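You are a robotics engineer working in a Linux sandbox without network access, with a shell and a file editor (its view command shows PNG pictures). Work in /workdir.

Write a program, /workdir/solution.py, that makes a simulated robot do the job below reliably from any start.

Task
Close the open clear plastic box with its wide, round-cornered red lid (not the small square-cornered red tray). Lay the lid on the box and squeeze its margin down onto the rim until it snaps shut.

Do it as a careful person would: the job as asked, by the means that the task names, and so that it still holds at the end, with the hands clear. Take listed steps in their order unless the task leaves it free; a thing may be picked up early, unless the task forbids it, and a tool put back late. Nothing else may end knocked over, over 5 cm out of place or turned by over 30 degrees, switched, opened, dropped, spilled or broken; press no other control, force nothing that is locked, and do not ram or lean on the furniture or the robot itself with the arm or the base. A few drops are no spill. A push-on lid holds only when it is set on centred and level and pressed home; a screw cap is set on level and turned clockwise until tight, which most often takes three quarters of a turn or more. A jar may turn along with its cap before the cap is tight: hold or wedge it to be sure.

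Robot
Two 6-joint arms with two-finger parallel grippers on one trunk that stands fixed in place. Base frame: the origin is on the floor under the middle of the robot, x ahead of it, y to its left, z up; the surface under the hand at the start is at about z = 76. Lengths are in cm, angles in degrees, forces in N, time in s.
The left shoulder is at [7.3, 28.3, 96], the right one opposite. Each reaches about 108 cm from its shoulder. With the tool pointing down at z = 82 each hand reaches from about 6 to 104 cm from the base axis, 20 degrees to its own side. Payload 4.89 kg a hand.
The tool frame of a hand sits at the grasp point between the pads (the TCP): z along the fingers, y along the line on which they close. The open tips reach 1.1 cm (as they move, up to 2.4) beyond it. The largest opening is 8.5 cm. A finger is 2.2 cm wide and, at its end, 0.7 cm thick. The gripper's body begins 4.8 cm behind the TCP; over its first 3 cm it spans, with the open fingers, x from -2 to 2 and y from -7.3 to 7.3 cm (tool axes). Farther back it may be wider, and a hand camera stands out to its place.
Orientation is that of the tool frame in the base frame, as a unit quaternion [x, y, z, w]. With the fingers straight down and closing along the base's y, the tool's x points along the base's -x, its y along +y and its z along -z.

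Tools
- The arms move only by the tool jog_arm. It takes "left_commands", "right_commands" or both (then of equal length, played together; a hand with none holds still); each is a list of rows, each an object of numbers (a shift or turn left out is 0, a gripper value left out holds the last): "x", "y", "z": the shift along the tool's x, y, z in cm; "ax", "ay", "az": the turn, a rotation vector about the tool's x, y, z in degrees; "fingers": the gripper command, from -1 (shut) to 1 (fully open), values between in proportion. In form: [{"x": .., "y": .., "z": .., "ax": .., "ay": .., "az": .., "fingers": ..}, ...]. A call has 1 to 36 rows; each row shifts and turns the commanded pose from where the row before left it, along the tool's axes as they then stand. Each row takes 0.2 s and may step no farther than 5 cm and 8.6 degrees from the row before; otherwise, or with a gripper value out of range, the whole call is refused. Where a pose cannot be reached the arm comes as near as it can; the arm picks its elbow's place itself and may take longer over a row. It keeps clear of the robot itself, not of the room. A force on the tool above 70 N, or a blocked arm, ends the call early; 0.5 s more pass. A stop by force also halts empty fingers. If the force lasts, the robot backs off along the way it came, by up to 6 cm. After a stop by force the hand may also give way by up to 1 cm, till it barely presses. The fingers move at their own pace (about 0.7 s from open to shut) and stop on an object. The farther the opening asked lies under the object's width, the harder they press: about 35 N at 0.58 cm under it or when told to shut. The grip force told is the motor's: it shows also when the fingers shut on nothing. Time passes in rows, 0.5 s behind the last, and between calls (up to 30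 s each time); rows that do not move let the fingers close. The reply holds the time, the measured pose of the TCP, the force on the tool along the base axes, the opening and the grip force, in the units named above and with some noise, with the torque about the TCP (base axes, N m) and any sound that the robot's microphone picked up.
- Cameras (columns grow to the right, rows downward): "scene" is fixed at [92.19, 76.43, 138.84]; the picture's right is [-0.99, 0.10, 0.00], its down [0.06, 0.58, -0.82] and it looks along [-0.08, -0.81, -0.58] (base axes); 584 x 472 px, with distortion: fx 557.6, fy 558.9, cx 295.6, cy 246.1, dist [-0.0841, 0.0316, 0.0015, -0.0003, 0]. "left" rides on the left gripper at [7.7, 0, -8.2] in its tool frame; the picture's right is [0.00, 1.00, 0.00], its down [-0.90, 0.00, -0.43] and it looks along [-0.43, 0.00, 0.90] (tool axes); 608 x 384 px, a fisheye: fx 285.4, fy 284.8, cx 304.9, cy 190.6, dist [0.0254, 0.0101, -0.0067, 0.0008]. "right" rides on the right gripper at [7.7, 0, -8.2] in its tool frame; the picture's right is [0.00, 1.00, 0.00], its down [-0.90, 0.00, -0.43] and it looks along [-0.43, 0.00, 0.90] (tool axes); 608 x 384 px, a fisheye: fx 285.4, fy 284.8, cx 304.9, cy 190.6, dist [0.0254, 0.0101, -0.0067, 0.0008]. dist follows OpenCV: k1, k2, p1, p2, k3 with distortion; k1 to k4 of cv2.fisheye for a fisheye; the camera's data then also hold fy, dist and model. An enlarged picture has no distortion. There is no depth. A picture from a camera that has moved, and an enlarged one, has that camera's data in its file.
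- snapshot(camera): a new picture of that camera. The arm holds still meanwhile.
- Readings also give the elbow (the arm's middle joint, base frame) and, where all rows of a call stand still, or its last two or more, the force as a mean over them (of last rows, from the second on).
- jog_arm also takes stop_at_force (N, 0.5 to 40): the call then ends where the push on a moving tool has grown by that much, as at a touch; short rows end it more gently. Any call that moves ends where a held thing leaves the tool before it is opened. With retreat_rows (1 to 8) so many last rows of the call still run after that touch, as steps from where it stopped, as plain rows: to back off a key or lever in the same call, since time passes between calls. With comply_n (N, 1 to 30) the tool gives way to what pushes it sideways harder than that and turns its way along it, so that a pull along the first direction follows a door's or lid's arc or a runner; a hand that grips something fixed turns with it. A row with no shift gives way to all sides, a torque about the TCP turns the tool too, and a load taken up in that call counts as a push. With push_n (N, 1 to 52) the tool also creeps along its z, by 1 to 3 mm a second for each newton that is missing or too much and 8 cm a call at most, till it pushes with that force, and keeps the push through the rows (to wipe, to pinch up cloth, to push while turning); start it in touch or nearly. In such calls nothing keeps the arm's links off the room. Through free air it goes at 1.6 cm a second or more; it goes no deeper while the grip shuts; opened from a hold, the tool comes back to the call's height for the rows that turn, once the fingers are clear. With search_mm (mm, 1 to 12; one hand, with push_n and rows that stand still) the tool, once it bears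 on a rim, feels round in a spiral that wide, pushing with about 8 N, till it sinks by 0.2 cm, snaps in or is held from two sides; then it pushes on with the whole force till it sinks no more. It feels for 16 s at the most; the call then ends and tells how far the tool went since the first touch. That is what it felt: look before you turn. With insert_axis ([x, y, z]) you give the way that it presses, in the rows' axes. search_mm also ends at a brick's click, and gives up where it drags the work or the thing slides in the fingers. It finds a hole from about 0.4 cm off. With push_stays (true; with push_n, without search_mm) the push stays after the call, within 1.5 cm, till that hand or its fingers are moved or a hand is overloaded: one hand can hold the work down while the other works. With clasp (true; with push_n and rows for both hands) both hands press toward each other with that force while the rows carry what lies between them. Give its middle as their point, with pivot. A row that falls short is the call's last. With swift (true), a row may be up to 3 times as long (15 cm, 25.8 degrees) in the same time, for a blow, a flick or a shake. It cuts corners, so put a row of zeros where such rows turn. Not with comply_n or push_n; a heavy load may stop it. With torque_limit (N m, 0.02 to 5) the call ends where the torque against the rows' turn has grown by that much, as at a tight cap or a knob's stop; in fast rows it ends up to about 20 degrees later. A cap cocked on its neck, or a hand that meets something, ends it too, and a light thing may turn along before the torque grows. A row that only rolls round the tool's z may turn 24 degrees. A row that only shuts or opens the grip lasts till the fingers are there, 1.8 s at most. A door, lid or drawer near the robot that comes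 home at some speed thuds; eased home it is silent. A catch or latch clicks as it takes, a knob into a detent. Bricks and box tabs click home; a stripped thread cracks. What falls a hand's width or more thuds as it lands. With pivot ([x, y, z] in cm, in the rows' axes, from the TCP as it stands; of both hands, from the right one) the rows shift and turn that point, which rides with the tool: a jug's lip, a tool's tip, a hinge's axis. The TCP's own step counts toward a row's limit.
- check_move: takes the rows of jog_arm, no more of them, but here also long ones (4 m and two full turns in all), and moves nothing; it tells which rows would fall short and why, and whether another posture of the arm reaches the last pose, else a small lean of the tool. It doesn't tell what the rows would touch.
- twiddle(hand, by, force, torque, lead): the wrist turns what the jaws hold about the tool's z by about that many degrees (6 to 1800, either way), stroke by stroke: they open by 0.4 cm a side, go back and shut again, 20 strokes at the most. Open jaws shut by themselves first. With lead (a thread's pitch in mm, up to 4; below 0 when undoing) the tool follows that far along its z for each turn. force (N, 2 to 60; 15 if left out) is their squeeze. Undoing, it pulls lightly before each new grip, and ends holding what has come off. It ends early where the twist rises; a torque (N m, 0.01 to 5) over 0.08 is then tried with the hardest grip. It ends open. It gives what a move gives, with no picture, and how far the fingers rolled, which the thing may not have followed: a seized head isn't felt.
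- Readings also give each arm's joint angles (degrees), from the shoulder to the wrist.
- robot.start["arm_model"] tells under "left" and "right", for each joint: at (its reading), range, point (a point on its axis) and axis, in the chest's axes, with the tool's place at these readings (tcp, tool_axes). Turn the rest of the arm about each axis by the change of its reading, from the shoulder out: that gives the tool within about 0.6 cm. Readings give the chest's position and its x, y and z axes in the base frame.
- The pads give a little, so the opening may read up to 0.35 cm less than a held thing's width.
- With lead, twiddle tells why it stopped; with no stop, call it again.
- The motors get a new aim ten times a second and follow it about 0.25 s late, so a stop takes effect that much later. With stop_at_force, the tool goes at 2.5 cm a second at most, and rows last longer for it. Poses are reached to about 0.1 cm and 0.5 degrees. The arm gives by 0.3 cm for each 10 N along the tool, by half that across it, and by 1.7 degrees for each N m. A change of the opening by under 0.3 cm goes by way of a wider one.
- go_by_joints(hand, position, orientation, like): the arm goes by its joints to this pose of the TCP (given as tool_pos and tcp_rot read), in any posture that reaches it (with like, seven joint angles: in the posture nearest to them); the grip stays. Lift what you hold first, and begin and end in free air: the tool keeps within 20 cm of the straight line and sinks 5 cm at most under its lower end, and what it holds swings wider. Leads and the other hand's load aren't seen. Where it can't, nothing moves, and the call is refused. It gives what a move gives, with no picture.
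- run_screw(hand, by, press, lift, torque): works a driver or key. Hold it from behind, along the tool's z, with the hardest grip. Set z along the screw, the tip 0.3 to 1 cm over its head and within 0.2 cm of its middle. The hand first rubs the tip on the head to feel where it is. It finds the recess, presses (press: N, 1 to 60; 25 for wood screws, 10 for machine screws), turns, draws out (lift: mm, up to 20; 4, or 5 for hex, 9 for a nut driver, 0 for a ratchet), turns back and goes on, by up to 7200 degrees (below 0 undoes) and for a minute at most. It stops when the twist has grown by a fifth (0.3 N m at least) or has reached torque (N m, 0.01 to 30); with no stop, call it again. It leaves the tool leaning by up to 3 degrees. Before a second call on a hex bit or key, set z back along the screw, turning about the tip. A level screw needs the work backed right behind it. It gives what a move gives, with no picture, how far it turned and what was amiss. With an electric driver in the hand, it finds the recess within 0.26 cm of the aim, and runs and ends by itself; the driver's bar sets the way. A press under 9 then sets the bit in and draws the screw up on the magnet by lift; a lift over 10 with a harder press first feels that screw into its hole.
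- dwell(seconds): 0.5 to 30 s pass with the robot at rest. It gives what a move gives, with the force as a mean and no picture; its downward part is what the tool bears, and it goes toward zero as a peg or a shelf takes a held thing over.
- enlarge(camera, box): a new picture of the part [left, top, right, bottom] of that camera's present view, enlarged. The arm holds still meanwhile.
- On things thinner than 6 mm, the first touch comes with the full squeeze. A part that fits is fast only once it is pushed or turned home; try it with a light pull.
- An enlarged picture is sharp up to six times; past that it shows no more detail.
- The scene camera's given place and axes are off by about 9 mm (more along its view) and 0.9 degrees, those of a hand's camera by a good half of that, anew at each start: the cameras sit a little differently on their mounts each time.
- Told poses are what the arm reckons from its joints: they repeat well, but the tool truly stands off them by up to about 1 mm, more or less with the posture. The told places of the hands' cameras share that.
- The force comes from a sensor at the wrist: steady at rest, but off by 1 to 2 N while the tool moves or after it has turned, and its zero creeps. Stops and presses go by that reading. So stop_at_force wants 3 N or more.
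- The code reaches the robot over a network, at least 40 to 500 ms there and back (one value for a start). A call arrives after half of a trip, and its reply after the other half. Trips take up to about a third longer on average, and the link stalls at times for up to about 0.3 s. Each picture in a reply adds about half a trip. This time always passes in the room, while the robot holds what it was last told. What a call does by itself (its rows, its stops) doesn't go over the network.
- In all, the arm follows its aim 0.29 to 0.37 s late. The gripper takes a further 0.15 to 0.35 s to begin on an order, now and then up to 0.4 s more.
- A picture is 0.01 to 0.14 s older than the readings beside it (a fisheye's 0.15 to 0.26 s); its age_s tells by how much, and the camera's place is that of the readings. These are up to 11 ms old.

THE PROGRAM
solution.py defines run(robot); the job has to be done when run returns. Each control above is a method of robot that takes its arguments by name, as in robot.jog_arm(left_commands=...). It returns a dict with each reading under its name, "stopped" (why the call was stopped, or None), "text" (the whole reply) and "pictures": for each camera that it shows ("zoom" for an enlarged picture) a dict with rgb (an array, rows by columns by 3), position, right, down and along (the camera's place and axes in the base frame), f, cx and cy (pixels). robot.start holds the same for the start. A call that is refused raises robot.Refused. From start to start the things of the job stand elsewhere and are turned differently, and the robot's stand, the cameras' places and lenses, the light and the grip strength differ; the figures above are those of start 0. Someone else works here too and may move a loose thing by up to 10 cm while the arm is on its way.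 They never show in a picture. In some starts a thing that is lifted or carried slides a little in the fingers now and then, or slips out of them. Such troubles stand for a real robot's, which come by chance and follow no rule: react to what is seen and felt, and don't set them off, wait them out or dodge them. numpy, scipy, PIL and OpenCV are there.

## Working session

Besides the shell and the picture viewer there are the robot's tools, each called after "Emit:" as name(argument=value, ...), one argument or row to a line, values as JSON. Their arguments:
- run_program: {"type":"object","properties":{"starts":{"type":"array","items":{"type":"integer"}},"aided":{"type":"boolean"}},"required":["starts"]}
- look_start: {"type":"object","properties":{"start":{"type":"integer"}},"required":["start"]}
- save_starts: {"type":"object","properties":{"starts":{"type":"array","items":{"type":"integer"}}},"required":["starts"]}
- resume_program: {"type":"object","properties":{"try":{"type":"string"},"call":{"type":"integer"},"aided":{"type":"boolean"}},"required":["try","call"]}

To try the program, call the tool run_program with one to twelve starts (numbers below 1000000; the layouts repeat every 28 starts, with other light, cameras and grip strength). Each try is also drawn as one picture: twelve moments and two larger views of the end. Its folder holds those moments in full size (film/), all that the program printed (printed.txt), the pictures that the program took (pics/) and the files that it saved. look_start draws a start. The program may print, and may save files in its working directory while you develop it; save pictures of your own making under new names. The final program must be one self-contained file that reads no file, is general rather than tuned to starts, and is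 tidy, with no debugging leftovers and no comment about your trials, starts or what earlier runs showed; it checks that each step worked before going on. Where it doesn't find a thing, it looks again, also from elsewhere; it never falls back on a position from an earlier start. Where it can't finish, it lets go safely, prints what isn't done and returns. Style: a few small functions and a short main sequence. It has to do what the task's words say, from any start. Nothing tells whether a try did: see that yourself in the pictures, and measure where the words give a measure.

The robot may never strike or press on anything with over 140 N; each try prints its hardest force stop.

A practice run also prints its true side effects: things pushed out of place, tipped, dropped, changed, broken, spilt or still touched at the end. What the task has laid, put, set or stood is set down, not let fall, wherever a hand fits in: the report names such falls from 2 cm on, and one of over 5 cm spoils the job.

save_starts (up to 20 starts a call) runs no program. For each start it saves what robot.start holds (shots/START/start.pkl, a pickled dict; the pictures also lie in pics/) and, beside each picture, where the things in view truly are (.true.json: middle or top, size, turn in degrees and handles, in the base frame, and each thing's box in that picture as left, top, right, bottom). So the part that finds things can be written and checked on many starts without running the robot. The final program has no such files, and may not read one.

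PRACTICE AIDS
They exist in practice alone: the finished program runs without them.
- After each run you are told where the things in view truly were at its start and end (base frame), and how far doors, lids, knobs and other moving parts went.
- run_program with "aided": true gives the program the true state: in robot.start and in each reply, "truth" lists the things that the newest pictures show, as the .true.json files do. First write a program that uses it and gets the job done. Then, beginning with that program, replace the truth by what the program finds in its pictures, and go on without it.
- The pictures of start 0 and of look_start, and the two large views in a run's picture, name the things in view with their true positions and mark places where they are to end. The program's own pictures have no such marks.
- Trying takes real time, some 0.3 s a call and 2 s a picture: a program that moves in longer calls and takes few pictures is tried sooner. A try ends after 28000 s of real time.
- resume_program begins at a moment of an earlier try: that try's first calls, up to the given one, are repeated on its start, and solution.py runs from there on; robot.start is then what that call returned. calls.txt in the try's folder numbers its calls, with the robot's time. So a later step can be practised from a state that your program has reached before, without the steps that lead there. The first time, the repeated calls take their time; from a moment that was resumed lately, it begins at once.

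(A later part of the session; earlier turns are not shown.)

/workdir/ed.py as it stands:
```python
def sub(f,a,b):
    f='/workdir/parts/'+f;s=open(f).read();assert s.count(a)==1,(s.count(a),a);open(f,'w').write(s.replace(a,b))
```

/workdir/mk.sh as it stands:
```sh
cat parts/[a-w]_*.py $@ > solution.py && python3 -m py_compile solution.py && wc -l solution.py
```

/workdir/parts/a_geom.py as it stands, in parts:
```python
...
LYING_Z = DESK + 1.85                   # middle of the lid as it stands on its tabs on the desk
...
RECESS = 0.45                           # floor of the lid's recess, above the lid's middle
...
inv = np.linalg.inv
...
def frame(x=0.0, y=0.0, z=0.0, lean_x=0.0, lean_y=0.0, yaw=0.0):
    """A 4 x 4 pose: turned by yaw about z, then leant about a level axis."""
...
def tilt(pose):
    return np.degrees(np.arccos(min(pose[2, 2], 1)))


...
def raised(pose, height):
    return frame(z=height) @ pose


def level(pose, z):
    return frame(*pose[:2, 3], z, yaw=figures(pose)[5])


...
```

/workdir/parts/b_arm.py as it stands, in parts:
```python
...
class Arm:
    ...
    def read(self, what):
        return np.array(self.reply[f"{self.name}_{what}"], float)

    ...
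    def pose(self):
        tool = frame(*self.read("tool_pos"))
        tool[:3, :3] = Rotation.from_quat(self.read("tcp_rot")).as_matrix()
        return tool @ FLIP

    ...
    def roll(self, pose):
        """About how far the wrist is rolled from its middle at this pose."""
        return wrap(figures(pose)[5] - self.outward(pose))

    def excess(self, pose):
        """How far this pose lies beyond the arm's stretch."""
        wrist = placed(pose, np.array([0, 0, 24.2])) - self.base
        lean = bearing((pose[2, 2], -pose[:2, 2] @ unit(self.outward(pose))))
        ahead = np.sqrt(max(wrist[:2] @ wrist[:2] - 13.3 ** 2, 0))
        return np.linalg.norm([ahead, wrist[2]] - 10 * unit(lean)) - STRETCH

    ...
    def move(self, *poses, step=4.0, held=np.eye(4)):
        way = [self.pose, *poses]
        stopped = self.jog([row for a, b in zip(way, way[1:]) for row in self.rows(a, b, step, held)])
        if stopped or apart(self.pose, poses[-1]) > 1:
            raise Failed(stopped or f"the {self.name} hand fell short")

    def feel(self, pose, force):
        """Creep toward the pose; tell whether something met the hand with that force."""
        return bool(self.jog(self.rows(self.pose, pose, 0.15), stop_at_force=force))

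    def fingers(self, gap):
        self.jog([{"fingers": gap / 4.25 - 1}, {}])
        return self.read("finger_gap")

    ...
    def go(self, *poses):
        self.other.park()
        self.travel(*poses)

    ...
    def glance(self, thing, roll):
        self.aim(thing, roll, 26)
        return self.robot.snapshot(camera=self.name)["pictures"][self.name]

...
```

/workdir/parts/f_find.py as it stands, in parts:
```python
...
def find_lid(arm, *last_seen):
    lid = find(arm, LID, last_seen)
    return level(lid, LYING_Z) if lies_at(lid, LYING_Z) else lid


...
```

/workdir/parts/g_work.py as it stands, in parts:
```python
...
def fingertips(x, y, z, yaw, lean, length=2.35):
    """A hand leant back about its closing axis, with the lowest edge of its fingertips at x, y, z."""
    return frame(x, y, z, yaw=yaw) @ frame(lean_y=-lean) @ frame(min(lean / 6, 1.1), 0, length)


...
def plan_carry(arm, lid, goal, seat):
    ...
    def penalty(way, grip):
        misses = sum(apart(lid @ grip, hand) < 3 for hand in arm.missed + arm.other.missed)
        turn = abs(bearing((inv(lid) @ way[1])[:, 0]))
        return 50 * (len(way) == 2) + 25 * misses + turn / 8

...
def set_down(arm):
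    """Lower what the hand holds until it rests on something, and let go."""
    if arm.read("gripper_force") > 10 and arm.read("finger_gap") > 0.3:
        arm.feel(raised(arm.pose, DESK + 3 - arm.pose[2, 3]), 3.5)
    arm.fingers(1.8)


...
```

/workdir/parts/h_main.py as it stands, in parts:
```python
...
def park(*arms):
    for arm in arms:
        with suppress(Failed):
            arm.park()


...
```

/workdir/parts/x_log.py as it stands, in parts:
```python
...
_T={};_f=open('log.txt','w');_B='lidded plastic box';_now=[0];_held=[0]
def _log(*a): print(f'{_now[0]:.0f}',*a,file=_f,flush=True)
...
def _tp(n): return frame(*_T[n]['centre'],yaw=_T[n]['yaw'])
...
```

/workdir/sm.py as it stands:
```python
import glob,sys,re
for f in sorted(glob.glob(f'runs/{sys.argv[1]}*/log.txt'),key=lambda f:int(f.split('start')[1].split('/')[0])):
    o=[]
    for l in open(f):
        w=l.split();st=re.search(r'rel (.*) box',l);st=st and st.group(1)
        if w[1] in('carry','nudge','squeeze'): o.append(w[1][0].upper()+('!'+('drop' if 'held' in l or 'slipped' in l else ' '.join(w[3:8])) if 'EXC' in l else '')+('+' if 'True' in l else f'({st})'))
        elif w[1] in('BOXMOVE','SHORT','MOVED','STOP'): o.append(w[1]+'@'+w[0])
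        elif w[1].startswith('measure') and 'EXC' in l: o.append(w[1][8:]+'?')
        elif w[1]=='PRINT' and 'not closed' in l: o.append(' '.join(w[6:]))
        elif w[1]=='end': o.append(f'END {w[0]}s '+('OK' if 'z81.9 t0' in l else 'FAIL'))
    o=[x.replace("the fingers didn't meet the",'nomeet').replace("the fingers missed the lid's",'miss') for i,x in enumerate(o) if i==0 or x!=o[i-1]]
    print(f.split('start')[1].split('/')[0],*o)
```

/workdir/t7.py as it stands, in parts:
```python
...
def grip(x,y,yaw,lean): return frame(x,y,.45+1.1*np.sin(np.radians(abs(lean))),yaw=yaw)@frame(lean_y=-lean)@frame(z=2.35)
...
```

View /workdir/my/m.png

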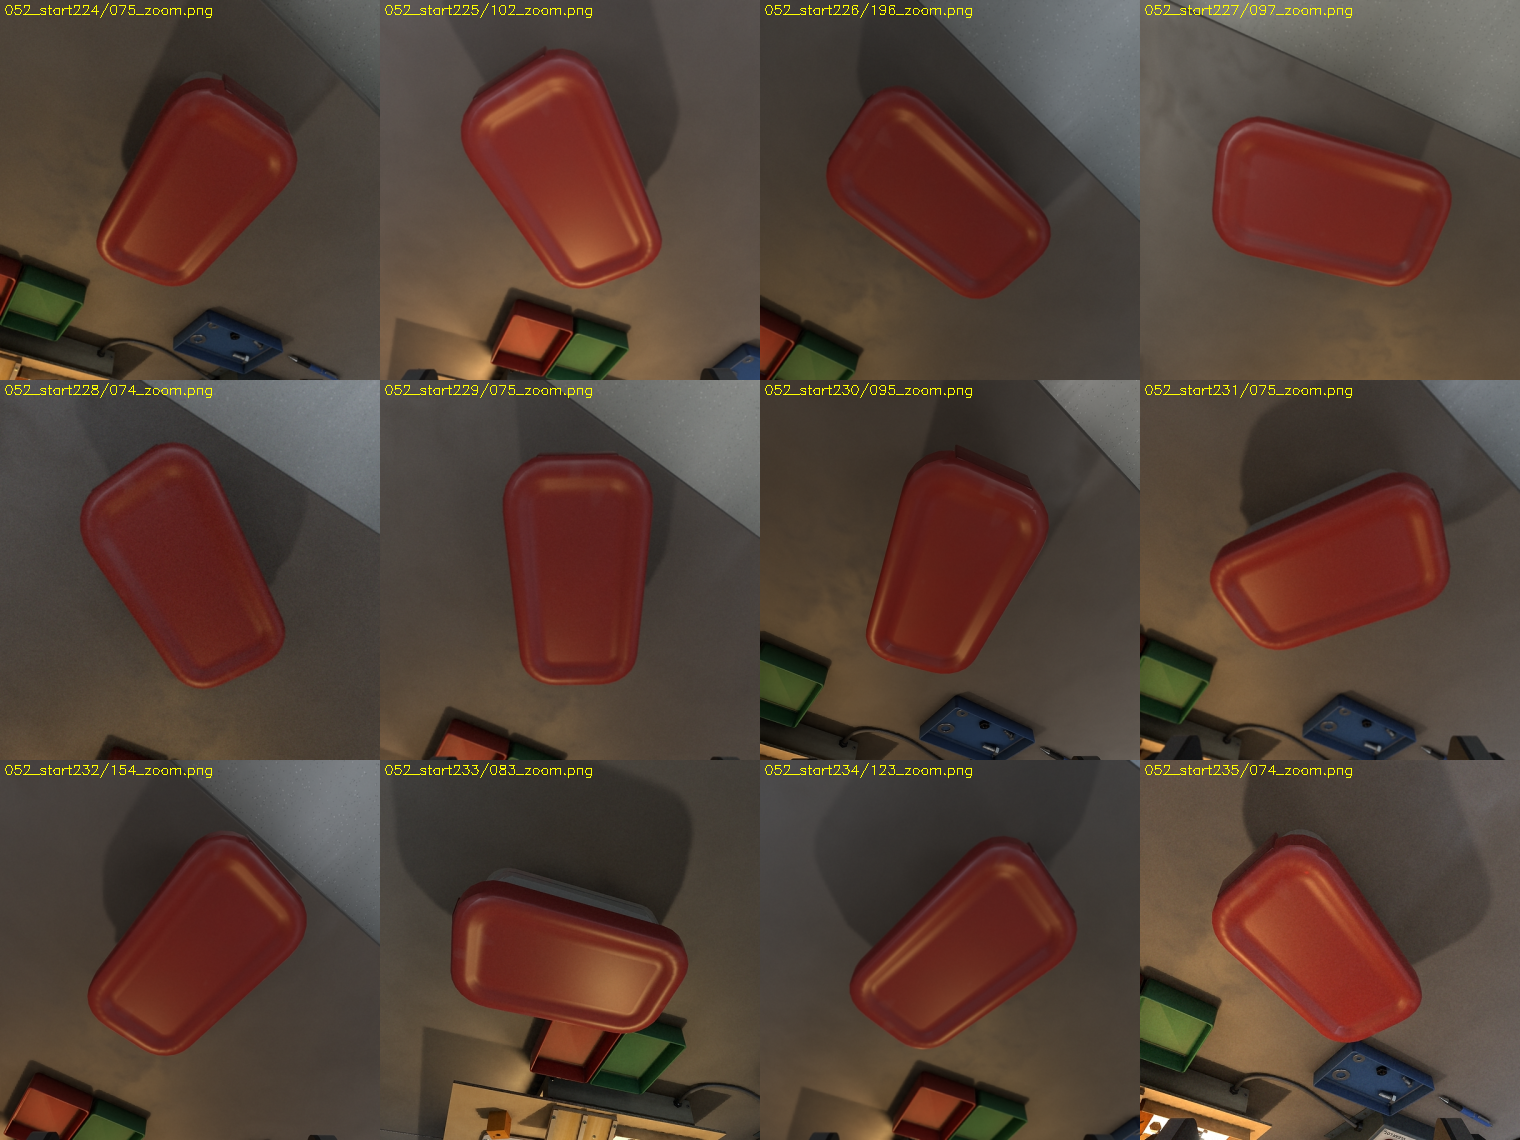

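View /workdir/runs/052_start226/film.png

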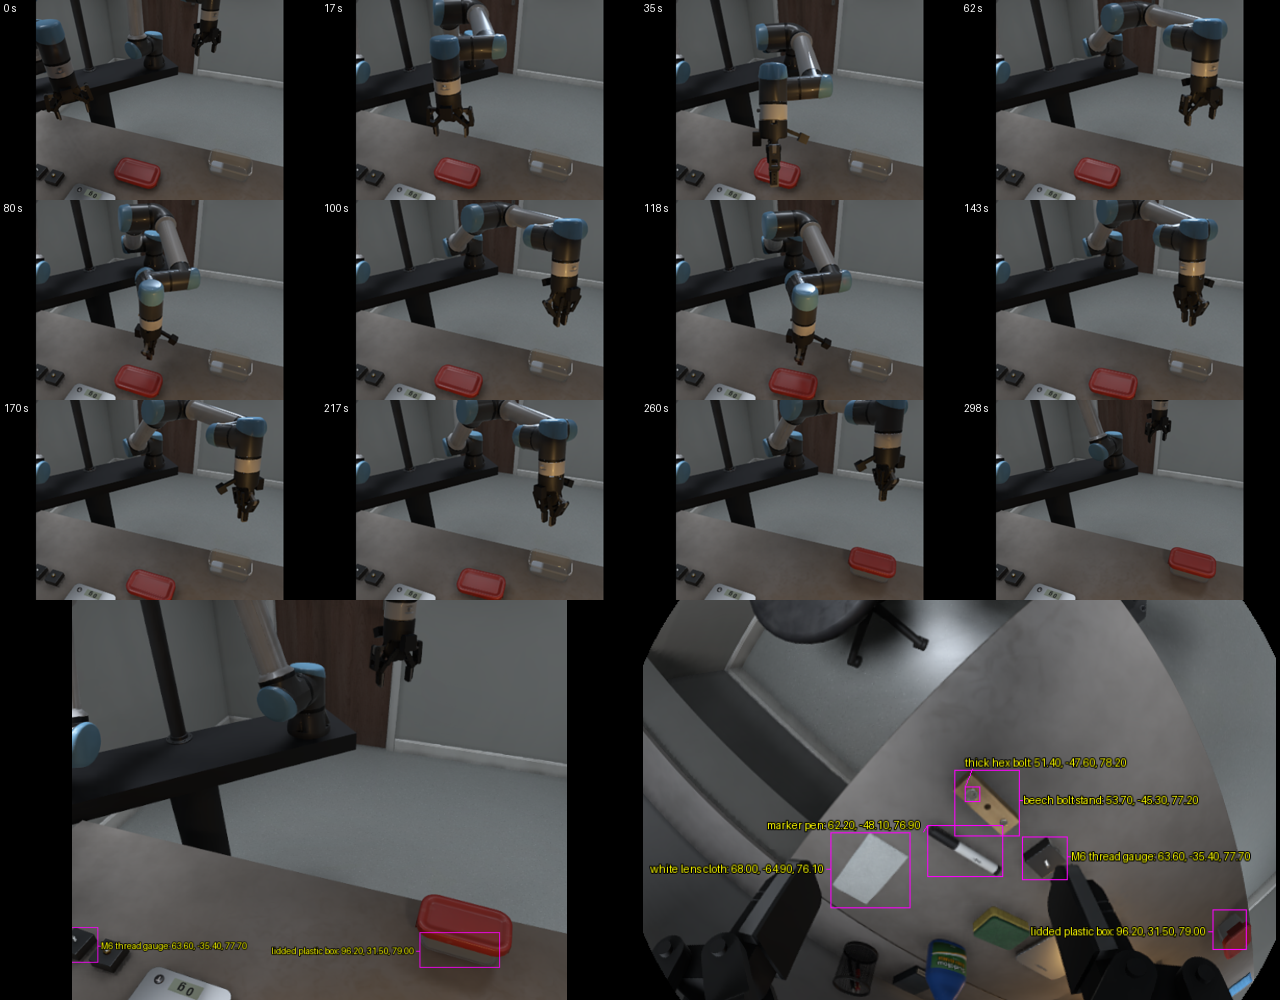

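```bash
cd /workdir && cat rp.py dev.py | head -60; head -c 3500 runs/052_start232/calls.txt | cut -c1-160
```

```text
from dev import *
import json,os
def pics(d):
    out=[]
    for f in sorted(glob.glob(d+'/pics/*.png')):
        j=json.load(open(f[:-4]+'.json'));j['rgb']=cv2.imread(f)[...,::-1];out.append((os.path.basename(f)[:-4],j))
    return out
import glob,pickle,time,sys
exec(''.join(open(f).read() for f in sorted(glob.glob('/workdir/parts/[a-w]_*.py'))))
np.set_printoptions(precision=2,suppress=True,linewidth=170)
BOXN='lidded plastic box'
def tpose(t,z=None): return frame(*t['centre'][:2],z or t['centre'][2],yaw=t['yaw'])
def data(run='022'): return {int(f.split('start')[1].split('/')[0]):pickle.load(open(f,'rb')) for f in sorted(glob.glob(f'/workdir/runs/{run}_*/data.pkl'))}
1 2.2 s jog_arm
2 5.4 s jog_arm
3 5.6 s snapshot
4 12.8 s jog_arm
5 13.0 s snapshot
6 15.3 s jog_arm
7 15.5 s enlarge
8 19.8 s jog_arm
9 19.9 s enlarge
10 23.3 s jog_arm
11 23.5 s enlarge
12 23.9 s snapshot
13 28.7 s jog_arm
14 28.9 s snapshot
15 31.1 s jog_arm
16 31.3 s enlarge
17 34.7 s jog_arm
18 34.9 s enlarge
19 38.2 s jog_arm
20 38.4 s enlarge
21 41.0 s jog_arm
22 46.4 s jog_arm
23 49.0 s jog_arm
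24 50.2 s jog_arm
25 51.8 s jog_arm
26 53.5 s jog_arm
27 55.7 s jog_arm
28 55.9 s snapshot
29 58.0 s jog_arm
30 58.2 s enlarge
31 61.6 s jog_arm
32 61.8 s enlarge
33 65.1 s jog_arm
34 65.3 s enlarge
35 68.2 s jog_arm
36 68.4 s snapshot
37 70.6 s jog_arm
38 70.8 s enlarge
39 74.1 s jog_arm
40 74.3 s enlarge
41 77.7 s jog_arm
42 77.9 s enlarge
43 80.1 s jog_arm
44 85.1 s jog_arm
45 87.7 s jog_arm
46 88.7 s jog_arm
47 90.3 s jog_arm
48 93.6 s jog_arm
49 95.2 s jog_arm
50 98.1 s jog_arm
51 98.3 s snapshot
52 100.8 s jog_arm
53 101.0 s enlarge
54 104.3 s jog_arm
55 104.5 s enlarge
56 107.9 s jog_arm
57 108.1 s enlarge
58 110.3 s jog_arm
59 110.5 s snapshot
60 112.8 s jog_arm
61 113.0 s enlarge
62 116.4 s jog_arm
63 116.6 s enlarge
64 119.9 s jog_arm
65 120.1 s enlarge
66 122.4 s jog_arm
67 125.5 s jog_arm
68 127.9 s jog_arm
69 128.9 s jog_arm
70 130.8 s jog_arm
71 132.4 s jog_arm
72 134.7 s jog_arm
73 134.9 s snapshot
74 136.9 s jog_arm
75 137.1 s enlarge
76 140.4 s jog_arm
77 140.6 s enlarge
78 144.0 s jog_arm
79 144.2 s enlarge
80 146.4 s jog_arm
81 146.6 s snapshot
82 148.7 s jog_arm
83 148.9 s enlarge
84 152.3 s jog_arm
85 152.5 s enlarge
86 155.8 s jog_arm
87 156.0 s enlarge
88 158.3 s jog_arm
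89 161.9 s jog_arm
90 164.5 s jog_arm
91 165.5 s jog_arm
92 167.3 s jog_arm
93 171.8 s jog_arm
94 173.6 s jog_arm
95 175.0 s jog_arm
96 177.8 s jog_arm
97 178.0 s snapshot
98 180.4 s jog_arm
99 180.6 s enlarge
100 184.0 s jog_arm
101 184.2 s enlarge
102 187.5 s jog_arm
103 187.7 s enlarge
104 189.6 s jog_arm
105 192.7 s jog_arm
106 194.9 s jog_arm
107 195.9 s jog_arm
108 198.4 s jog_arm
109 198.6 s snapshot
110 200.7 s jog_arm
111 200.9 s enlarge
112 204.2 s jog_arm
113 204.4 s enlarge
114 207.8 s jog_arm
115 207.9 s enlarge
116 210.4 s jog_arm
117 215.5 s jog_arm
118 219.9 s jog_arm
119 221.6 s jog_arm
120 223.8 s jog_arm
121 224.0 s snapshot
122 226.2 s jog_arm
123 226.4 s enlarge
124 229.7 s jog_arm
125 229.9 s enlarge
126 233.3 s jog_arm
127 233.5 s enlarge
128 237.9 s jog_arm
```

View /workdir/runs/052_start232/film.png

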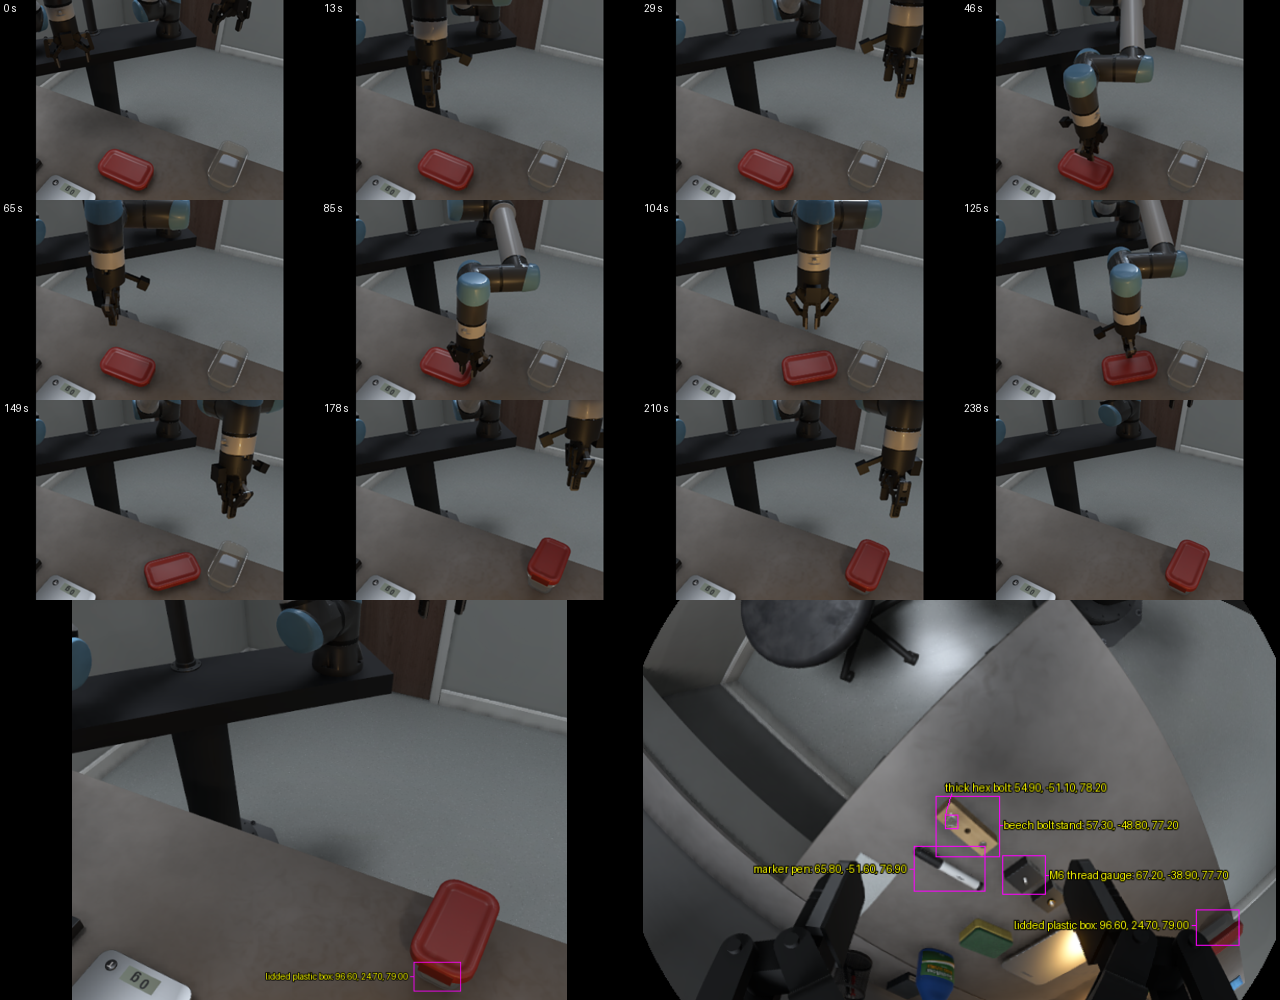

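```bash
cd /workdir && cat > parts/x_plog.py <<'E'
_feel=Arm.feel
def _f2(s,p,f):
    r=_feel(s,p,f)
    if f==4: _log('FEEL',r,f'{s.pose[2,3]-p[2,3]-0.55:.2f}',s.read('force'));s._z=p[2,3]+.55
    return r
Arm.feel=_f2
_fing=Arm.fingers
def _f3(s,g):
    z=s.pose[2,3];F=s.read('force');r=_fing(s,g)
    if g==0 and getattr(s,'_z',0): _log('SHUT',f'dz {z-s._z:.2f}',F,'gap',r,s.read('force'),'tip',np.round((inv(_tp('lid'))@s.pose@frame(z=-2.35))[:3,3],2),f'tilt {tilt(s.pose):.0f}',_T['lid']['tilt']);s._z=0
    return r
Arm.fingers=_f3
E
sh mk.sh parts/x_log.py parts/x_plog.py; grep -h "pinch" runs/051*/log.txt | cut -c1-70 | awk '{print $2,$3,$4,$5,$6}' | sort | uniq -c | sort -k4 | head -40
```

```text
685 solution.py
      1 pinch dz -0.00 gap 1.2
      1 pinch dz -0.02 gap 1.19
      1 pinch dz -0.13 gap 1.25
      1 pinch dz -0.19 gap 1.19
      1 pinch dz 0.02 gap 1.19
      1 pinch dz 0.05 gap 1.2
      1 pinch dz 0.06 gap 1.19
      2 pinch dz 0.06 gap 1.21
      2 pinch dz 0.07 gap 1.19
      1 pinch dz 0.11 gap 1.19
      1 pinch dz 0.12 gap 1.19
      1 pinch dz 0.13 gap 1.19
      1 pinch dz 0.13 gap 1.2
      1 pinch dz 0.14 gap 1.2
      1 pinch dz 0.16 gap 1.2
      2 pinch dz 0.18 gap 1.19
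      1 pinch dz 0.18 gap 1.2
      1 pinch dz 0.19 gap 1.19
      1 pinch dz 0.19 gap 1.2
      1 pinch dz 0.21 gap 1.19
      1 pinch dz 0.21 gap 1.2
      1 pinch dz 0.22 gap 1.19
      1 pinch dz 0.23 gap 1.2
      1 pinch dz 0.24 gap 1.2
      1 pinch dz 0.25 gap 1.19
      1 pinch dz 0.26 gap 1.19
      1 pinch dz 0.32 gap 1.2
      1 pinch EXC the fingers missed
```

Emit:
run_program(
  starts=[232,226],
  aided=true,
)

```text
start 232: the program ran to its end; ended at 159 s after 83 calls; force stops 0; side effects: none; picture: runs/053_start232/film.png
truly, at the start (base frame, cm): lidded plastic box middle [96.2, 25.2, 79.0], turned -52.0 degrees; brass hex nut middle [72.8, -33.2, 78.5], turned -133.0 degrees; M8 thread gauge middle [72.8, -33.2, 77.7], turned -133.0 degrees; M6 thread gauge middle [67.2, -38.9, 77.7], turned -136.0 degrees; flat digital scale tare button middle [82.7, -25.4, 77.9], slid to -0.0 (shut 0.0, open 0.2); lid middle [84.9, -4.2, 77.8], turned -135.0 degrees; thin hex bolt middle [59.6, -46.4, 77.8], turned -135.0 degrees; beech bolt stand middle [57.3, -48.8, 77.2], turned -135.0 degrees; thick hex bolt middle [54.9, -51.1, 78.2], turned -135.0 degrees
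truly, at the end (base frame, cm): lidded plastic box middle [96.5, 24.7, 79.0], turned -52.0 degrees; thick hex bolt middle [54.9, -51.1, 78.2], turned -135.0 degrees; beech bolt stand middle [57.3, -48.8, 77.2], turned -135.0 degrees; marker pen middle [65.8, -51.6, 76.9], turned -127.0 degrees; M6 thread gauge middle [67.2, -38.9, 77.7], turned -136.0 degrees
truly, parts that move: flat digital scale tare button slides from 0 (shut) to 2 (open) mm: -0 at the start, -0 to -0 on the way, -0 at the end

start 226: the program ran to its end; ended at 485 s after 282 calls; force stops 0; side effects: none; picture: runs/053_start226/film.png
truly, at the start (base frame, cm): lidded plastic box middle [95.8, 31.2, 79.0], turned 42.0 degrees; brass hex nut middle [69.3, -29.7, 78.5], turned -133.0 degrees; flat digital scale tare button middle [79.1, -21.8, 77.9], slid to -0.0 (shut 0.0, open 0.2); M8 thread gauge middle [69.3, -29.7, 77.7], turned -133.0 degrees; M6 thread gauge middle [63.6, -35.4, 77.7], turned -136.0 degrees; lid middle [81.3, -0.7, 77.8], turned -135.0 degrees; flat digital scale middle [89.1, -24.0, 76.9], turned -135.0 degrees; thin hex bolt middle [56.1, -42.9, 77.8], turned -135.0 degrees; bench sponge middle [80.6, -41.0, 77.6]; beech bolt stand middle [53.7, -45.3, 77.2], turned -135.0 degrees; marker pen middle [62.2, -48.1, 76.9], turned -127.0 degrees; thick hex bolt middle [51.4, -47.6, 78.2], turned -135.0 degrees
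truly, at the end (base frame, cm): lidded plastic box middle [96.3, 31.6, 79.0], turned 43.0 degrees; thick hex bolt middle [51.4, -47.6, 78.2], turned -135.0 degrees; beech bolt stand middle [53.7, -45.3, 77.2], turned -135.0 degrees; marker pen middle [62.2, -48.1, 76.9], turned -127.0 degrees; M6 thread gauge middle [63.6, -35.4, 77.7], turned -136.0 degrees; white lens cloth middle [68.0, -64.9, 76.1], its own corners [[64.2, -57.4, 76.1], [64.3, -57.6, 76.2], [75.9, -66.8, 76.2], [75.9, -66.6, 76.1]], 54% lying open
truly, parts that move: flat digital scale tare button slides from 0 (shut) to 2 (open) mm: -0 at the start, -0 to -0 on the way, -0 at the end
```

```bash
cd /workdir && python3 sm.py 053; grep -h "FEEL\|SHUT\|carry EXC" runs/053*/log.txt | cut -c1-150
```

```text
226 box? C!drop(-32.0 -14.9 4 z77.8 t0) C!miss(-31.9 -14.3 5 z78.1 t5) C!drop(-31.7 -14.4 5 z77.8 t0) C!drop(-29.2 -13.8 6 z77.8 t0) C!drop(-28.4 -13.7 6 z77.8 t0) C!drop(-19.3 -13.0 11 z77.8 t0) C!drop(-18.1 -16.0 12 z77.8 t0) C!miss(-18.0 -16.6 11 z78.2 t10) C!drop(-16.6 -15.6 18 z77.8 t0) C(-0.5 -0.1 -1 z82.8 t7) N(0.0 0.0 -1 z82.1 t0) S(0.0 0.0 0 z81.9 t0) END 485s OK
232 C!miss(16.8 -27.1 -84 z78.2 t8) C(-0.6 -0.1 0 z82.8 t7) N(-0.0 0.0 0 z82.1 t0) S(-0.0 0.0 0 z81.9 t0) END 159s OK
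75 FEEL True 0.05 [-0.2  0.5  0.7]
77 SHUT dz 0.12 [-0.8  0.9 -0.1] gap 1.2 [-1.1  0.7  1.7] tip [ 0.52 -4.29  0.65] tilt 3 0
80 carry EXC stopped in row 3 (left hand): the held thing left the tool; the comman | rel -32.0 -14.9 4 z77.8 t0 box 95.8 31.2 42 t0
111 FEEL True 0.04 [-0.2 -0.5  0.1]
114 SHUT dz 0.18 [-0.2  0.  -0.9] gap 0.0 [-0.2 -0.2  0. ] tip [ 0.63 -3.64  0.34] tilt 3 8
115 carry EXC the fingers missed the lid's margin | rel -31.9 -14.3 5 z78.1 t5 box 95.8 31.2 42 t0
147 FEEL True 0.02 [ 0.6 -0.5  2.2]
150 SHUT dz 0.22 [ 0.4 -0.2  1. ] gap 1.2 [ 0.  -0.1  0.7] tip [8.   0.14 0.71] tilt 0 0
153 carry EXC stopped in row 7 (left hand): the held thing left the tool; the comman | rel -31.7 -14.4 5 z77.8 t0 box 95.8 31.2 42 t0
186 FEEL True 0.00 [-0.6  0.1  0.8]
189 SHUT dz 0.15 [-0.2 -0.2 -0.6] gap 1.2 [-0.5 -0.3 -0.1] tip [7.99 0.11 0.67] tilt 0 0
192 carry EXC stopped in row 4 (left hand): the held thing left the tool; the comman | rel -29.2 -13.8 6 z77.8 t0 box 95.8 31.2 42 t0
224 FEEL True 0.00 [-0.7  0.8  0.3]
227 SHUT dz 0.16 [-0.1  0.2 -1.6] gap 1.2 [ 0.   0.4 -1.3] tip [8.05 0.06 0.68] tilt 0 0
231 carry EXC stopped in row 7 (left hand): the held thing left the tool; the comman | rel -28.4 -13.7 6 z77.8 t0 box 95.8 31.2 42 t0
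263 FEEL True 0.04 [-0.3  0.   1.2]
266 SHUT dz 0.13 [-0.3 -0.2 -0.1] gap 1.2 [ 0.   0.1 -0.2] tip [ 0.52 -4.26  0.65] tilt 3 0
270 carry EXC stopped in row 8 (left hand): the held thing left the tool; the comman | rel -19.3 -13.0 11 z77.8 t0 box 95.8 31.2 42 t0
301 FEEL True 0.03 [ 0.  -0.1  0.9]
304 SHUT dz 0.14 [0.  0.  0.2] gap 1.2 [-0.3 -0.1  2.3] tip [ 0.43 -4.31  0.65] tilt 3 0
306 carry EXC stopped in row 4 (left hand): the held thing left the tool; the comman | rel -18.1 -16.0 12 z77.8 t0 box 95.8 31.2 42 t0
340 FEEL True 0.05 [-0.5  0.7  0.7]
342 SHUT dz 0.15 [-0.2  0.4 -0.2] gap 0.0 [-0.3  1.  -0.2] tip [-0.43 -3.97  0.3 ] tilt 3 10
344 carry EXC the fingers missed the lid's margin | rel -18.0 -16.6 11 z78.2 t10 box 95.8 31.2 42 t0
376 FEEL True 0.02 [-0.5 -0.8  1.6]
379 SHUT dz 0.16 [-0.6 -0.7  0.1] gap 1.2 [ 0.  -0.8  0.1] tip [7.97 1.19 0.96] tilt 15 0
383 carry EXC stopped in row 9 (left hand): the held thing left the tool; the comman | rel -16.6 -15.6 18 z77.8 t0 box 95.8 31.2 42 t0
416 FEEL True 0.02 [-0.5 -0.4  0.3]
419 SHUT dz 0.12 [-0.7 -0.9 -1. ] gap 1.2 [-0.5 -0.5 -1.1] tip [7.95 1.21 0.92] tilt 15 0
47 FEEL True 0.09 [ 0.  -0.7  0.7]
50 SHUT dz 0.23 [ 0.2 -0.7 -0.2] gap 0.0 [-0.3  0.   0.7] tip [-0.5  -3.91  0.37] tilt 3 8
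52 carry EXC the fingers missed the lid's margin | rel 16.8 -27.1 -84 z78.2 t8 box 96.2 25.2 -52 t0
85 FEEL True 0.07 [ 0.3 -1.4  1. ]
88 SHUT dz 0.16 [ 0.2 -0.9 -0.9] gap 1.2 [ 0.2 -0.9 -0.2] tip [-7.9   1.18  0.96] tilt 15 0
```

```bash
cd /workdir && cat > parts/x_lift.py <<'E'
def _test(robot):
    left, right = Arm(robot, "left"), Arm(robot, "right")
    left.other, right.other = right, left
    park(left, right)
    arm=left
    lid=find_lid(arm);home=lid
    for step,back in [(3.6,.17),(.5,.17),(3.6,.04),(.5,.04)]*3:
        arm.glance(lid,0);lid=level(_tp('lid'),LYING_Z)
        grips=[lid@fingertips(x,0,RECESS,90+f,0) for x in(7.8,-7.8) for f in(0,180)]
        hand=min(grips,key=lambda h:arm.excess(h)+abs(arm.roll(h))/100)
        arm.fingers(2.5);arm.go(raised(hand,8),raised(hand,.9));arm.feel(raised(hand,-.55),4);arm.move(raised(arm.pose,back))
        g=arm.fingers(0);p=arm.pose;o=[f'step {step} back {back} dz {p[2,3]-hand[2,3]:.2f} gap {g} F {arm.read("gripper_force")}']
        try:
            arm.move(raised(p,3.3),step=step);robot.snapshot(camera='left');o.append(f"up gap {arm.read('finger_gap')} z {_T['lid']['centre'][2]} t{_T['lid']['tilt']}")
            arm.move(frame(0,10,3.3)@p,raised(home@inv(lid)@p,3.3) if (inv(home)@lid)[0,0]>0 else raised(p,3.3),step=3.6);robot.snapshot(camera='left');o.append(f"side gap {arm.read('finger_gap')} z {_T['lid']['centre'][2]} t{_T['lid']['tilt']}")
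        except Failed as e: o.append(str(e)[:18])
        set_down(arm);_log('TEST',*o)
_run=_test
E
sh mk.sh parts/x_log.py parts/x_lift.py
```

```text
691 solution.py
```

Emit:
run_program(
  starts=[226,116],
  aided=true,
)

```text
start 226: the program ran to its end; ended at 264 s after 155 calls; force stops 0; side effects: none; picture: runs/054_start226/film.png
truly, at the start (base frame, cm): lidded plastic box middle [95.8, 31.2, 79.0], turned 42.0 degrees; brass hex nut middle [69.3, -29.7, 78.5], turned -133.0 degrees; flat digital scale tare button middle [79.1, -21.8, 77.9], slid to -0.0 (shut 0.0, open 0.2); M8 thread gauge middle [69.3, -29.7, 77.7], turned -133.0 degrees; M6 thread gauge middle [63.6, -35.4, 77.7], turned -136.0 degrees; lid middle [81.3, -0.7, 77.8], turned -135.0 degrees; flat digital scale middle [89.1, -24.0, 76.9], turned -135.0 degrees; thin hex bolt middle [56.1, -42.9, 77.8], turned -135.0 degrees; bench sponge middle [80.6, -41.0, 77.6]; beech bolt stand middle [53.7, -45.3, 77.2], turned -135.0 degrees; marker pen middle [62.2, -48.1, 76.9], turned -127.0 degrees; thick hex bolt middle [51.4, -47.6, 78.2], turned -135.0 degrees
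truly, at the end (base frame, cm): lidded plastic box middle [96.0, 31.5, 79.0], turned 41.0 degrees; lid middle [83.9, 11.1, 77.8], turned -139.0 degrees; flat digital scale tare button middle [79.1, -21.8, 77.9], slid to -0.0 (shut 0.0, open 0.2); thick hex bolt middle [51.4, -47.6, 78.2], turned -135.0 degrees; flat digital scale middle [89.1, -24.0, 76.9], turned -135.0 degrees; beech bolt stand middle [53.7, -45.3, 77.2], turned -135.0 degrees; thin hex bolt middle [56.1, -42.9, 77.8], turned -135.0 degrees; red reject tray middle [111.9, 6.6, 77.4], turned -135.0 degrees; brass hex nut middle [69.3, -29.7, 78.5], turned -133.0 degrees; M8 thread gauge middle [69.3, -29.7, 77.7], turned -133.0 degrees; marker pen middle [62.2, -48.1, 76.9], turned -127.0 degrees; green pass tray middle [117.3, 12.1, 77.4], turned -135.0 degrees; M6 thread gauge middle [63.6, -35.4, 77.7], turned -136.0 degrees; white lens cloth middle [68.0, -64.9, 76.1], its own corners [[64.2, -57.4, 76.1], [64.3, -57.6, 76.2], [75.9, -66.8, 76.2], [75.9, -66.6, 76.1]], 54% lying open
truly, parts that move: flat digital scale tare button slides from 0 (shut) to 2 (open) mm: -0 at the start, -0 to -0 on the way, -0 at the end

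start 116: the program ran to its end; ended at 292 s after 149 calls; force stops 0; side effects: lot box was pushed out of place; picture: runs/054_start116/film.png
truly, at the start (base frame, cm): lidded plastic box middle [87.9, 15.6, 79.0], turned -168.0 degrees; brass hex nut middle [69.3, -36.8, 78.5], turned -133.0 degrees; M8 thread gauge middle [69.3, -36.8, 77.7], turned -133.0 degrees; M6 thread gauge middle [63.6, -42.4, 77.7], turned -136.0 degrees; flat digital scale tare button middle [79.1, -28.9, 77.9], slid to -0.0 (shut 0.0, open 0.2); thin hex bolt middle [56.1, -50.0, 77.8], turned -135.0 degrees; lid middle [81.3, -7.8, 77.8], turned -135.0 degrees
truly, at the end (base frame, cm): lidded plastic box middle [88.7, 23.1, 79.0], turned 177.0 degrees; lid middle [86.7, 11.7, 77.8], turned -147.0 degrees; thick hex bolt middle [51.4, -54.7, 78.2], turned -135.0 degrees; beech bolt stand middle [53.7, -52.3, 77.2], turned -135.0 degrees; thin hex bolt middle [56.1, -50.0, 77.8], turned -135.0 degrees; red reject tray middle [111.9, -0.4, 77.4], turned -135.0 degrees; marker pen middle [62.2, -55.2, 76.9], turned -127.0 degrees; M6 thread gauge middle [63.6, -42.4, 77.7], turned -136.0 degrees; flat digital scale tare button middle [79.1, -28.9, 77.9], slid to -0.0 (shut 0.0, open 0.2); green pass tray middle [117.3, 5.0, 77.4], turned -135.0 degrees; brass hex nut middle [69.3, -36.8, 78.5], turned -133.0 degrees; flat digital scale middle [89.1, -31.1, 76.9], turned -135.0 degrees; M8 thread gauge middle [69.3, -36.8, 77.7], turned -133.0 degrees
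truly, parts that move: flat digital scale tare button slides from 0 (shut) to 2 (open) mm: -0 at the start, -0 to -0 on the way, -0 at the end
```

```bash
cd /workdir && cat runs/054*/err.txt 2>/dev/null | tail -5; grep -h "TEST" runs/054*/log.txt | cut -c1-150
```

```text
44 TEST step 3.6 back 0.17 dz 0.07 gap 1.2 F 45.2 up gap 0.0 z 77.8 t0 stopped in row 1 (
65 TEST step 0.5 back 0.17 dz 0.06 gap 1.2 F 44.6 up gap 1.2 z 81.1 t0 stopped in row 6 (
90 TEST step 3.6 back 0.04 dz 0.00 gap 1.2 F 44.7 up gap 1.2 z 80.8 t2 side gap 1.2 z 80.9 t2
109 TEST step 0.5 back 0.04 dz -0.01 gap 1.2 F 44.7 stopped in row 7 (
135 TEST step 3.6 back 0.17 dz 0.11 gap 1.2 F 44.4 up gap 1.2 z 81.1 t0 side gap 1.2 z 81.2 t0
162 TEST step 0.5 back 0.17 dz 0.04 gap 1.2 F 45.0 up gap 1.2 z 81.2 t0 side gap 1.2 z 81.1 t0
188 TEST step 3.6 back 0.04 dz 0.01 gap 1.2 F 44.9 up gap 1.2 z 81.1 t0 side gap 1.2 z 81.1 t0
206 TEST step 0.5 back 0.04 dz -0.01 gap 1.2 F 44.8 stopped in row 7 (
226 TEST step 3.6 back 0.17 dz 0.10 gap 1.2 F 44.8 up gap 1.2 z 81.1 t0 stopped in row 6 (
253 TEST step 0.5 back 0.17 dz 0.10 gap 1.2 F 44.6 up gap 1.2 z 81.1 t0 side gap 1.2 z 81.2 t0
272 TEST step 3.6 back 0.04 dz 0.00 gap 1.2 F 44.7 up gap 1.2 z 81.1 t0 stopped in row 4 (
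292 TEST step 0.5 back 0.04 dz -0.01 gap 1.2 F 44.7 up gap 1.2 z 81.1 t0 stopped in row 5 (
37 TEST step 3.6 back 0.17 dz 0.18 gap 1.2 F 41.7 up gap 1.07 z 77.8 t0 stopped in row 2 (
61 TEST step 0.5 back 0.17 dz 0.10 gap 1.2 F 41.9 up gap 1.2 z 81.2 t0 side gap 1.2 z 81.2 t1
83 TEST step 3.6 back 0.04 dz 0.05 gap 1.2 F 42.1 up gap 1.2 z 81.1 t0 side gap 1.2 z 81.2 t0
101 TEST step 0.5 back 0.04 dz 0.08 gap 1.2 F 42.2 up gap 1.2 z 81.1 t0 stopped in row 6 (
117 TEST step 3.6 back 0.17 dz 0.22 gap 1.2 F 42.2 up gap 1.2 z 81.1 t0 stopped in row 6 (
140 TEST step 0.5 back 0.17 dz 0.19 gap 1.2 F 41.7 up gap 1.2 z 81.1 t0 side gap 1.2 z 81.1 t0
155 TEST step 3.6 back 0.04 dz 0.09 gap 1.2 F 42.1 stopped in row 1 (
178 TEST step 0.5 back 0.04 dz 0.06 gap 1.2 F 42.5 up gap 1.2 z 81.1 t0 side gap 1.2 z 81.1 t0
200 TEST step 3.6 back 0.17 dz 0.16 gap 1.2 F 41.7 up gap 1.2 z 81.2 t0 side gap 1.2 z 81.1 t0
224 TEST step 0.5 back 0.17 dz 0.16 gap 1.2 F 41.8 up gap 1.2 z 81.1 t0 side gap 1.2 z 81.1 t0
240 TEST step 3.6 back 0.04 dz 0.09 gap 1.2 F 41.9 up gap 0.05 z 77.8 t0 stopped in row 1 (
264 TEST step 0.5 back 0.04 dz 0.08 gap 1.2 F 41.7 up gap 1.2 z 81.1 t0 side gap 1.2 z 81.2 t0
```

```bash
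cd /workdir; cat t19.py; cat ed.py
```

```text
from dev import *
import json,collections
def tr(s,name):
    for c in ['scene','left','right']:
        for t in json.load(open(f'shots/{s}/pics/000_{c}.true.json'))['things']:
            if t['name']==name: return t
class R: pass
rng=np.random.default_rng(0);C=collections.Counter()
for s in range(28):
    r=R();r.start=pickle.load(open(f'shots/{s}/start.pkl','rb'));l,o=Arm(r,'left'),Arm(r,'right');l.other=o;o.other=l
    home=tpose(tr(s,'lid'),LYING_Z) if tr(s,'lid') else frame(88 if s==24 else 81,-8,LYING_Z,yaw=45)
    seat=tpose(tr(s,BOXN),SEATED_Z);seat=seat if abs(l.roll(seat))<90 else seat@frame(yaw=180)
    a,*P=plan_carry(l,home,seat@LAID_ON,seat);held=inv(P[0])@home;W=[h for p,q in zip(P,P[1:]) for h in a.way(p,q,3.5,held)[:-1]]
    dz=[w@held for w in W if 4.5<np.linalg.norm((w@held-seat)[:2,3])<13]
    print(s,a.name[0],len(P),len(W),'lean',int(tilt(P[0])+.5),'LS'[int(abs(held[1,3])>6)],max([int(abs(wrap(2*(bearing((w-seat)[:2,3])-bearing(w[:2,0])))/2)) for w in dz]),end=' | ')
    h=(inv(seat)@home)[:2,3];sx,sy=np.sign(h);S={'top':frame(0,0,1.2,yaw=rng.uniform(20,160))}
    if abs(h[1])>.3*abs(h[0]): S['side']=frame(sx*3,sy*7,-2.2,lean_x=-sy*42)
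    if abs(h[0])>.3*abs(h[1]): S['end']=frame(sx*9.6,0,-1,lean_y=sx*23)
    b=bearing(h);S['along']=frame(yaw=b)@frame(9,0,-1,lean_y=24);S['flat']=frame(yaw=b)@frame(16,0,LYING_Z-SEATED_Z)
    for k,q in S.items():
        lid=seat@q;i=next((i for i,g in enumerate([seat@LAID_ON,*resting_places(lid,seat,home)]) if plan_carry(l,lid,g,seat)),None);C[k,i]+=1
        if i is None: print('NONE',s,k,end=' | ')
print(sorted(C.items(),key=str))
def sub(f,a,b):
    f='/workdir/parts/'+f;s=open(f).read();assert s.count(a)==1,(s.count(a),a);open(f,'w').write(s.replace(a,b))
```

```bash
cd /workdir && (time python3 t19.py) 2>&1 | grep -v "^$\|user\|sys"; python3 - <<'E'
from ed import *
sub('g_work.py','''        return 50 * (len(way) == 2) + 25 * misses + turn / 8''','''        sideways, tippy = len(way) == 2, abs(grip[0, 3]) < 5
        return 60 * sideways + 20 * tippy + 25 * misses + turn / 8''')
E
python3 t19.py
```

```text
0 l 4 21 lean 36 S 18 | 1 l 4 14 lean 15 S 12 | 2 l 4 13 lean 3 L 14 | 3 r 4 14 lean 0 S 12 | 4 l 4 16 lean 0 L 12 | 5 l 4 19 lean 0 S 12 | 6 l 4 23 lean 27 L 12 | 7 l 4 18 lean 27 S 17 | 8 l 4 16 lean 3 L 18 | 9 r 4 10 lean 30 S 14 | 10 l 4 16 lean 24 S 19 | 11 l 4 15 lean 33 S 14 | NONE 11 side | 12 l 4 21 lean 24 L 12 | 13 l 4 14 lean 24 S 17 | 14 l 4 19 lean 42 L 13 | NONE 14 side | 15 l 2 11 lean 18 S 76 | 16 l 4 19 lean 30 S 19 | 17 l 4 21 lean 27 S 18 | NONE 17 end | 18 l 4 20 lean 39 L 12 | 19 l 4 16 lean 27 S 19 | 20 l 4 17 lean 27 S 17 | 21 r 4 12 lean 18 S 18 | 22 l 4 18 lean 24 S 19 | 23 l 4 16 lean 0 L 19 | 24 l 4 12 lean 15 S 8 | 25 l 4 19 lean 30 L 12 | 26 r 4 22 lean 15 S 13 | 27 l 4 22 lean 30 S 18 | [(('along', 0), 28), (('end', 0), 16), (('end', 1), 1), (('end', None), 1), (('flat', 0), 26), (('flat', 1), 2), (('side', 0), 21), (('side',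 1), 3), (('side', None), 2), (('top', 0), 28)]
real	0m8.815s
0 l 4 21 lean 36 S 18 | 1 l 4 14 lean 15 S 12 | 2 l 4 13 lean 0 S 14 | 3 r 4 14 lean 0 S 12 | 4 l 4 16 lean 3 S 12 | 5 l 4 19 lean 0 S 12 | 6 l 4 23 lean 27 L 12 | 7 l 4 18 lean 27 S 17 | 8 l 4 16 lean 12 S 18 | 9 r 4 10 lean 30 S 14 | 10 l 4 16 lean 24 S 19 | 11 l 4 15 lean 33 S 14 | NONE 11 side | 12 l 4 21 lean 24 L 12 | 13 l 4 14 lean 24 S 17 | 14 l 4 19 lean 42 L 13 | NONE 14 side | 15 l 2 11 lean 18 S 76 | 16 l 4 19 lean 30 S 19 | 17 l 4 21 lean 27 S 18 | NONE 17 end | 18 l 4 20 lean 39 L 12 | 19 l 4 16 lean 27 S 19 | 20 l 4 17 lean 27 S 17 | 21 r 4 12 lean 18 S 18 | 22 l 4 18 lean 24 S 19 | 23 l 4 16 lean 9 S 19 | 24 l 4 12 lean 15 S 8 | 25 l 4 19 lean 30 L 12 | 26 r 4 22 lean 15 S 13 | 27 l 4 22 lean 30 S 18 | [(('along', 0), 28), (('end', 0), 16), (('end', 1), 1), (('end', None), 1), (('flat', 0), 26), (('flat', 1), 2), (('side', 0), 21), (('side', 1), 3), (('side', None), 2), (('top', 0), 28)]
```

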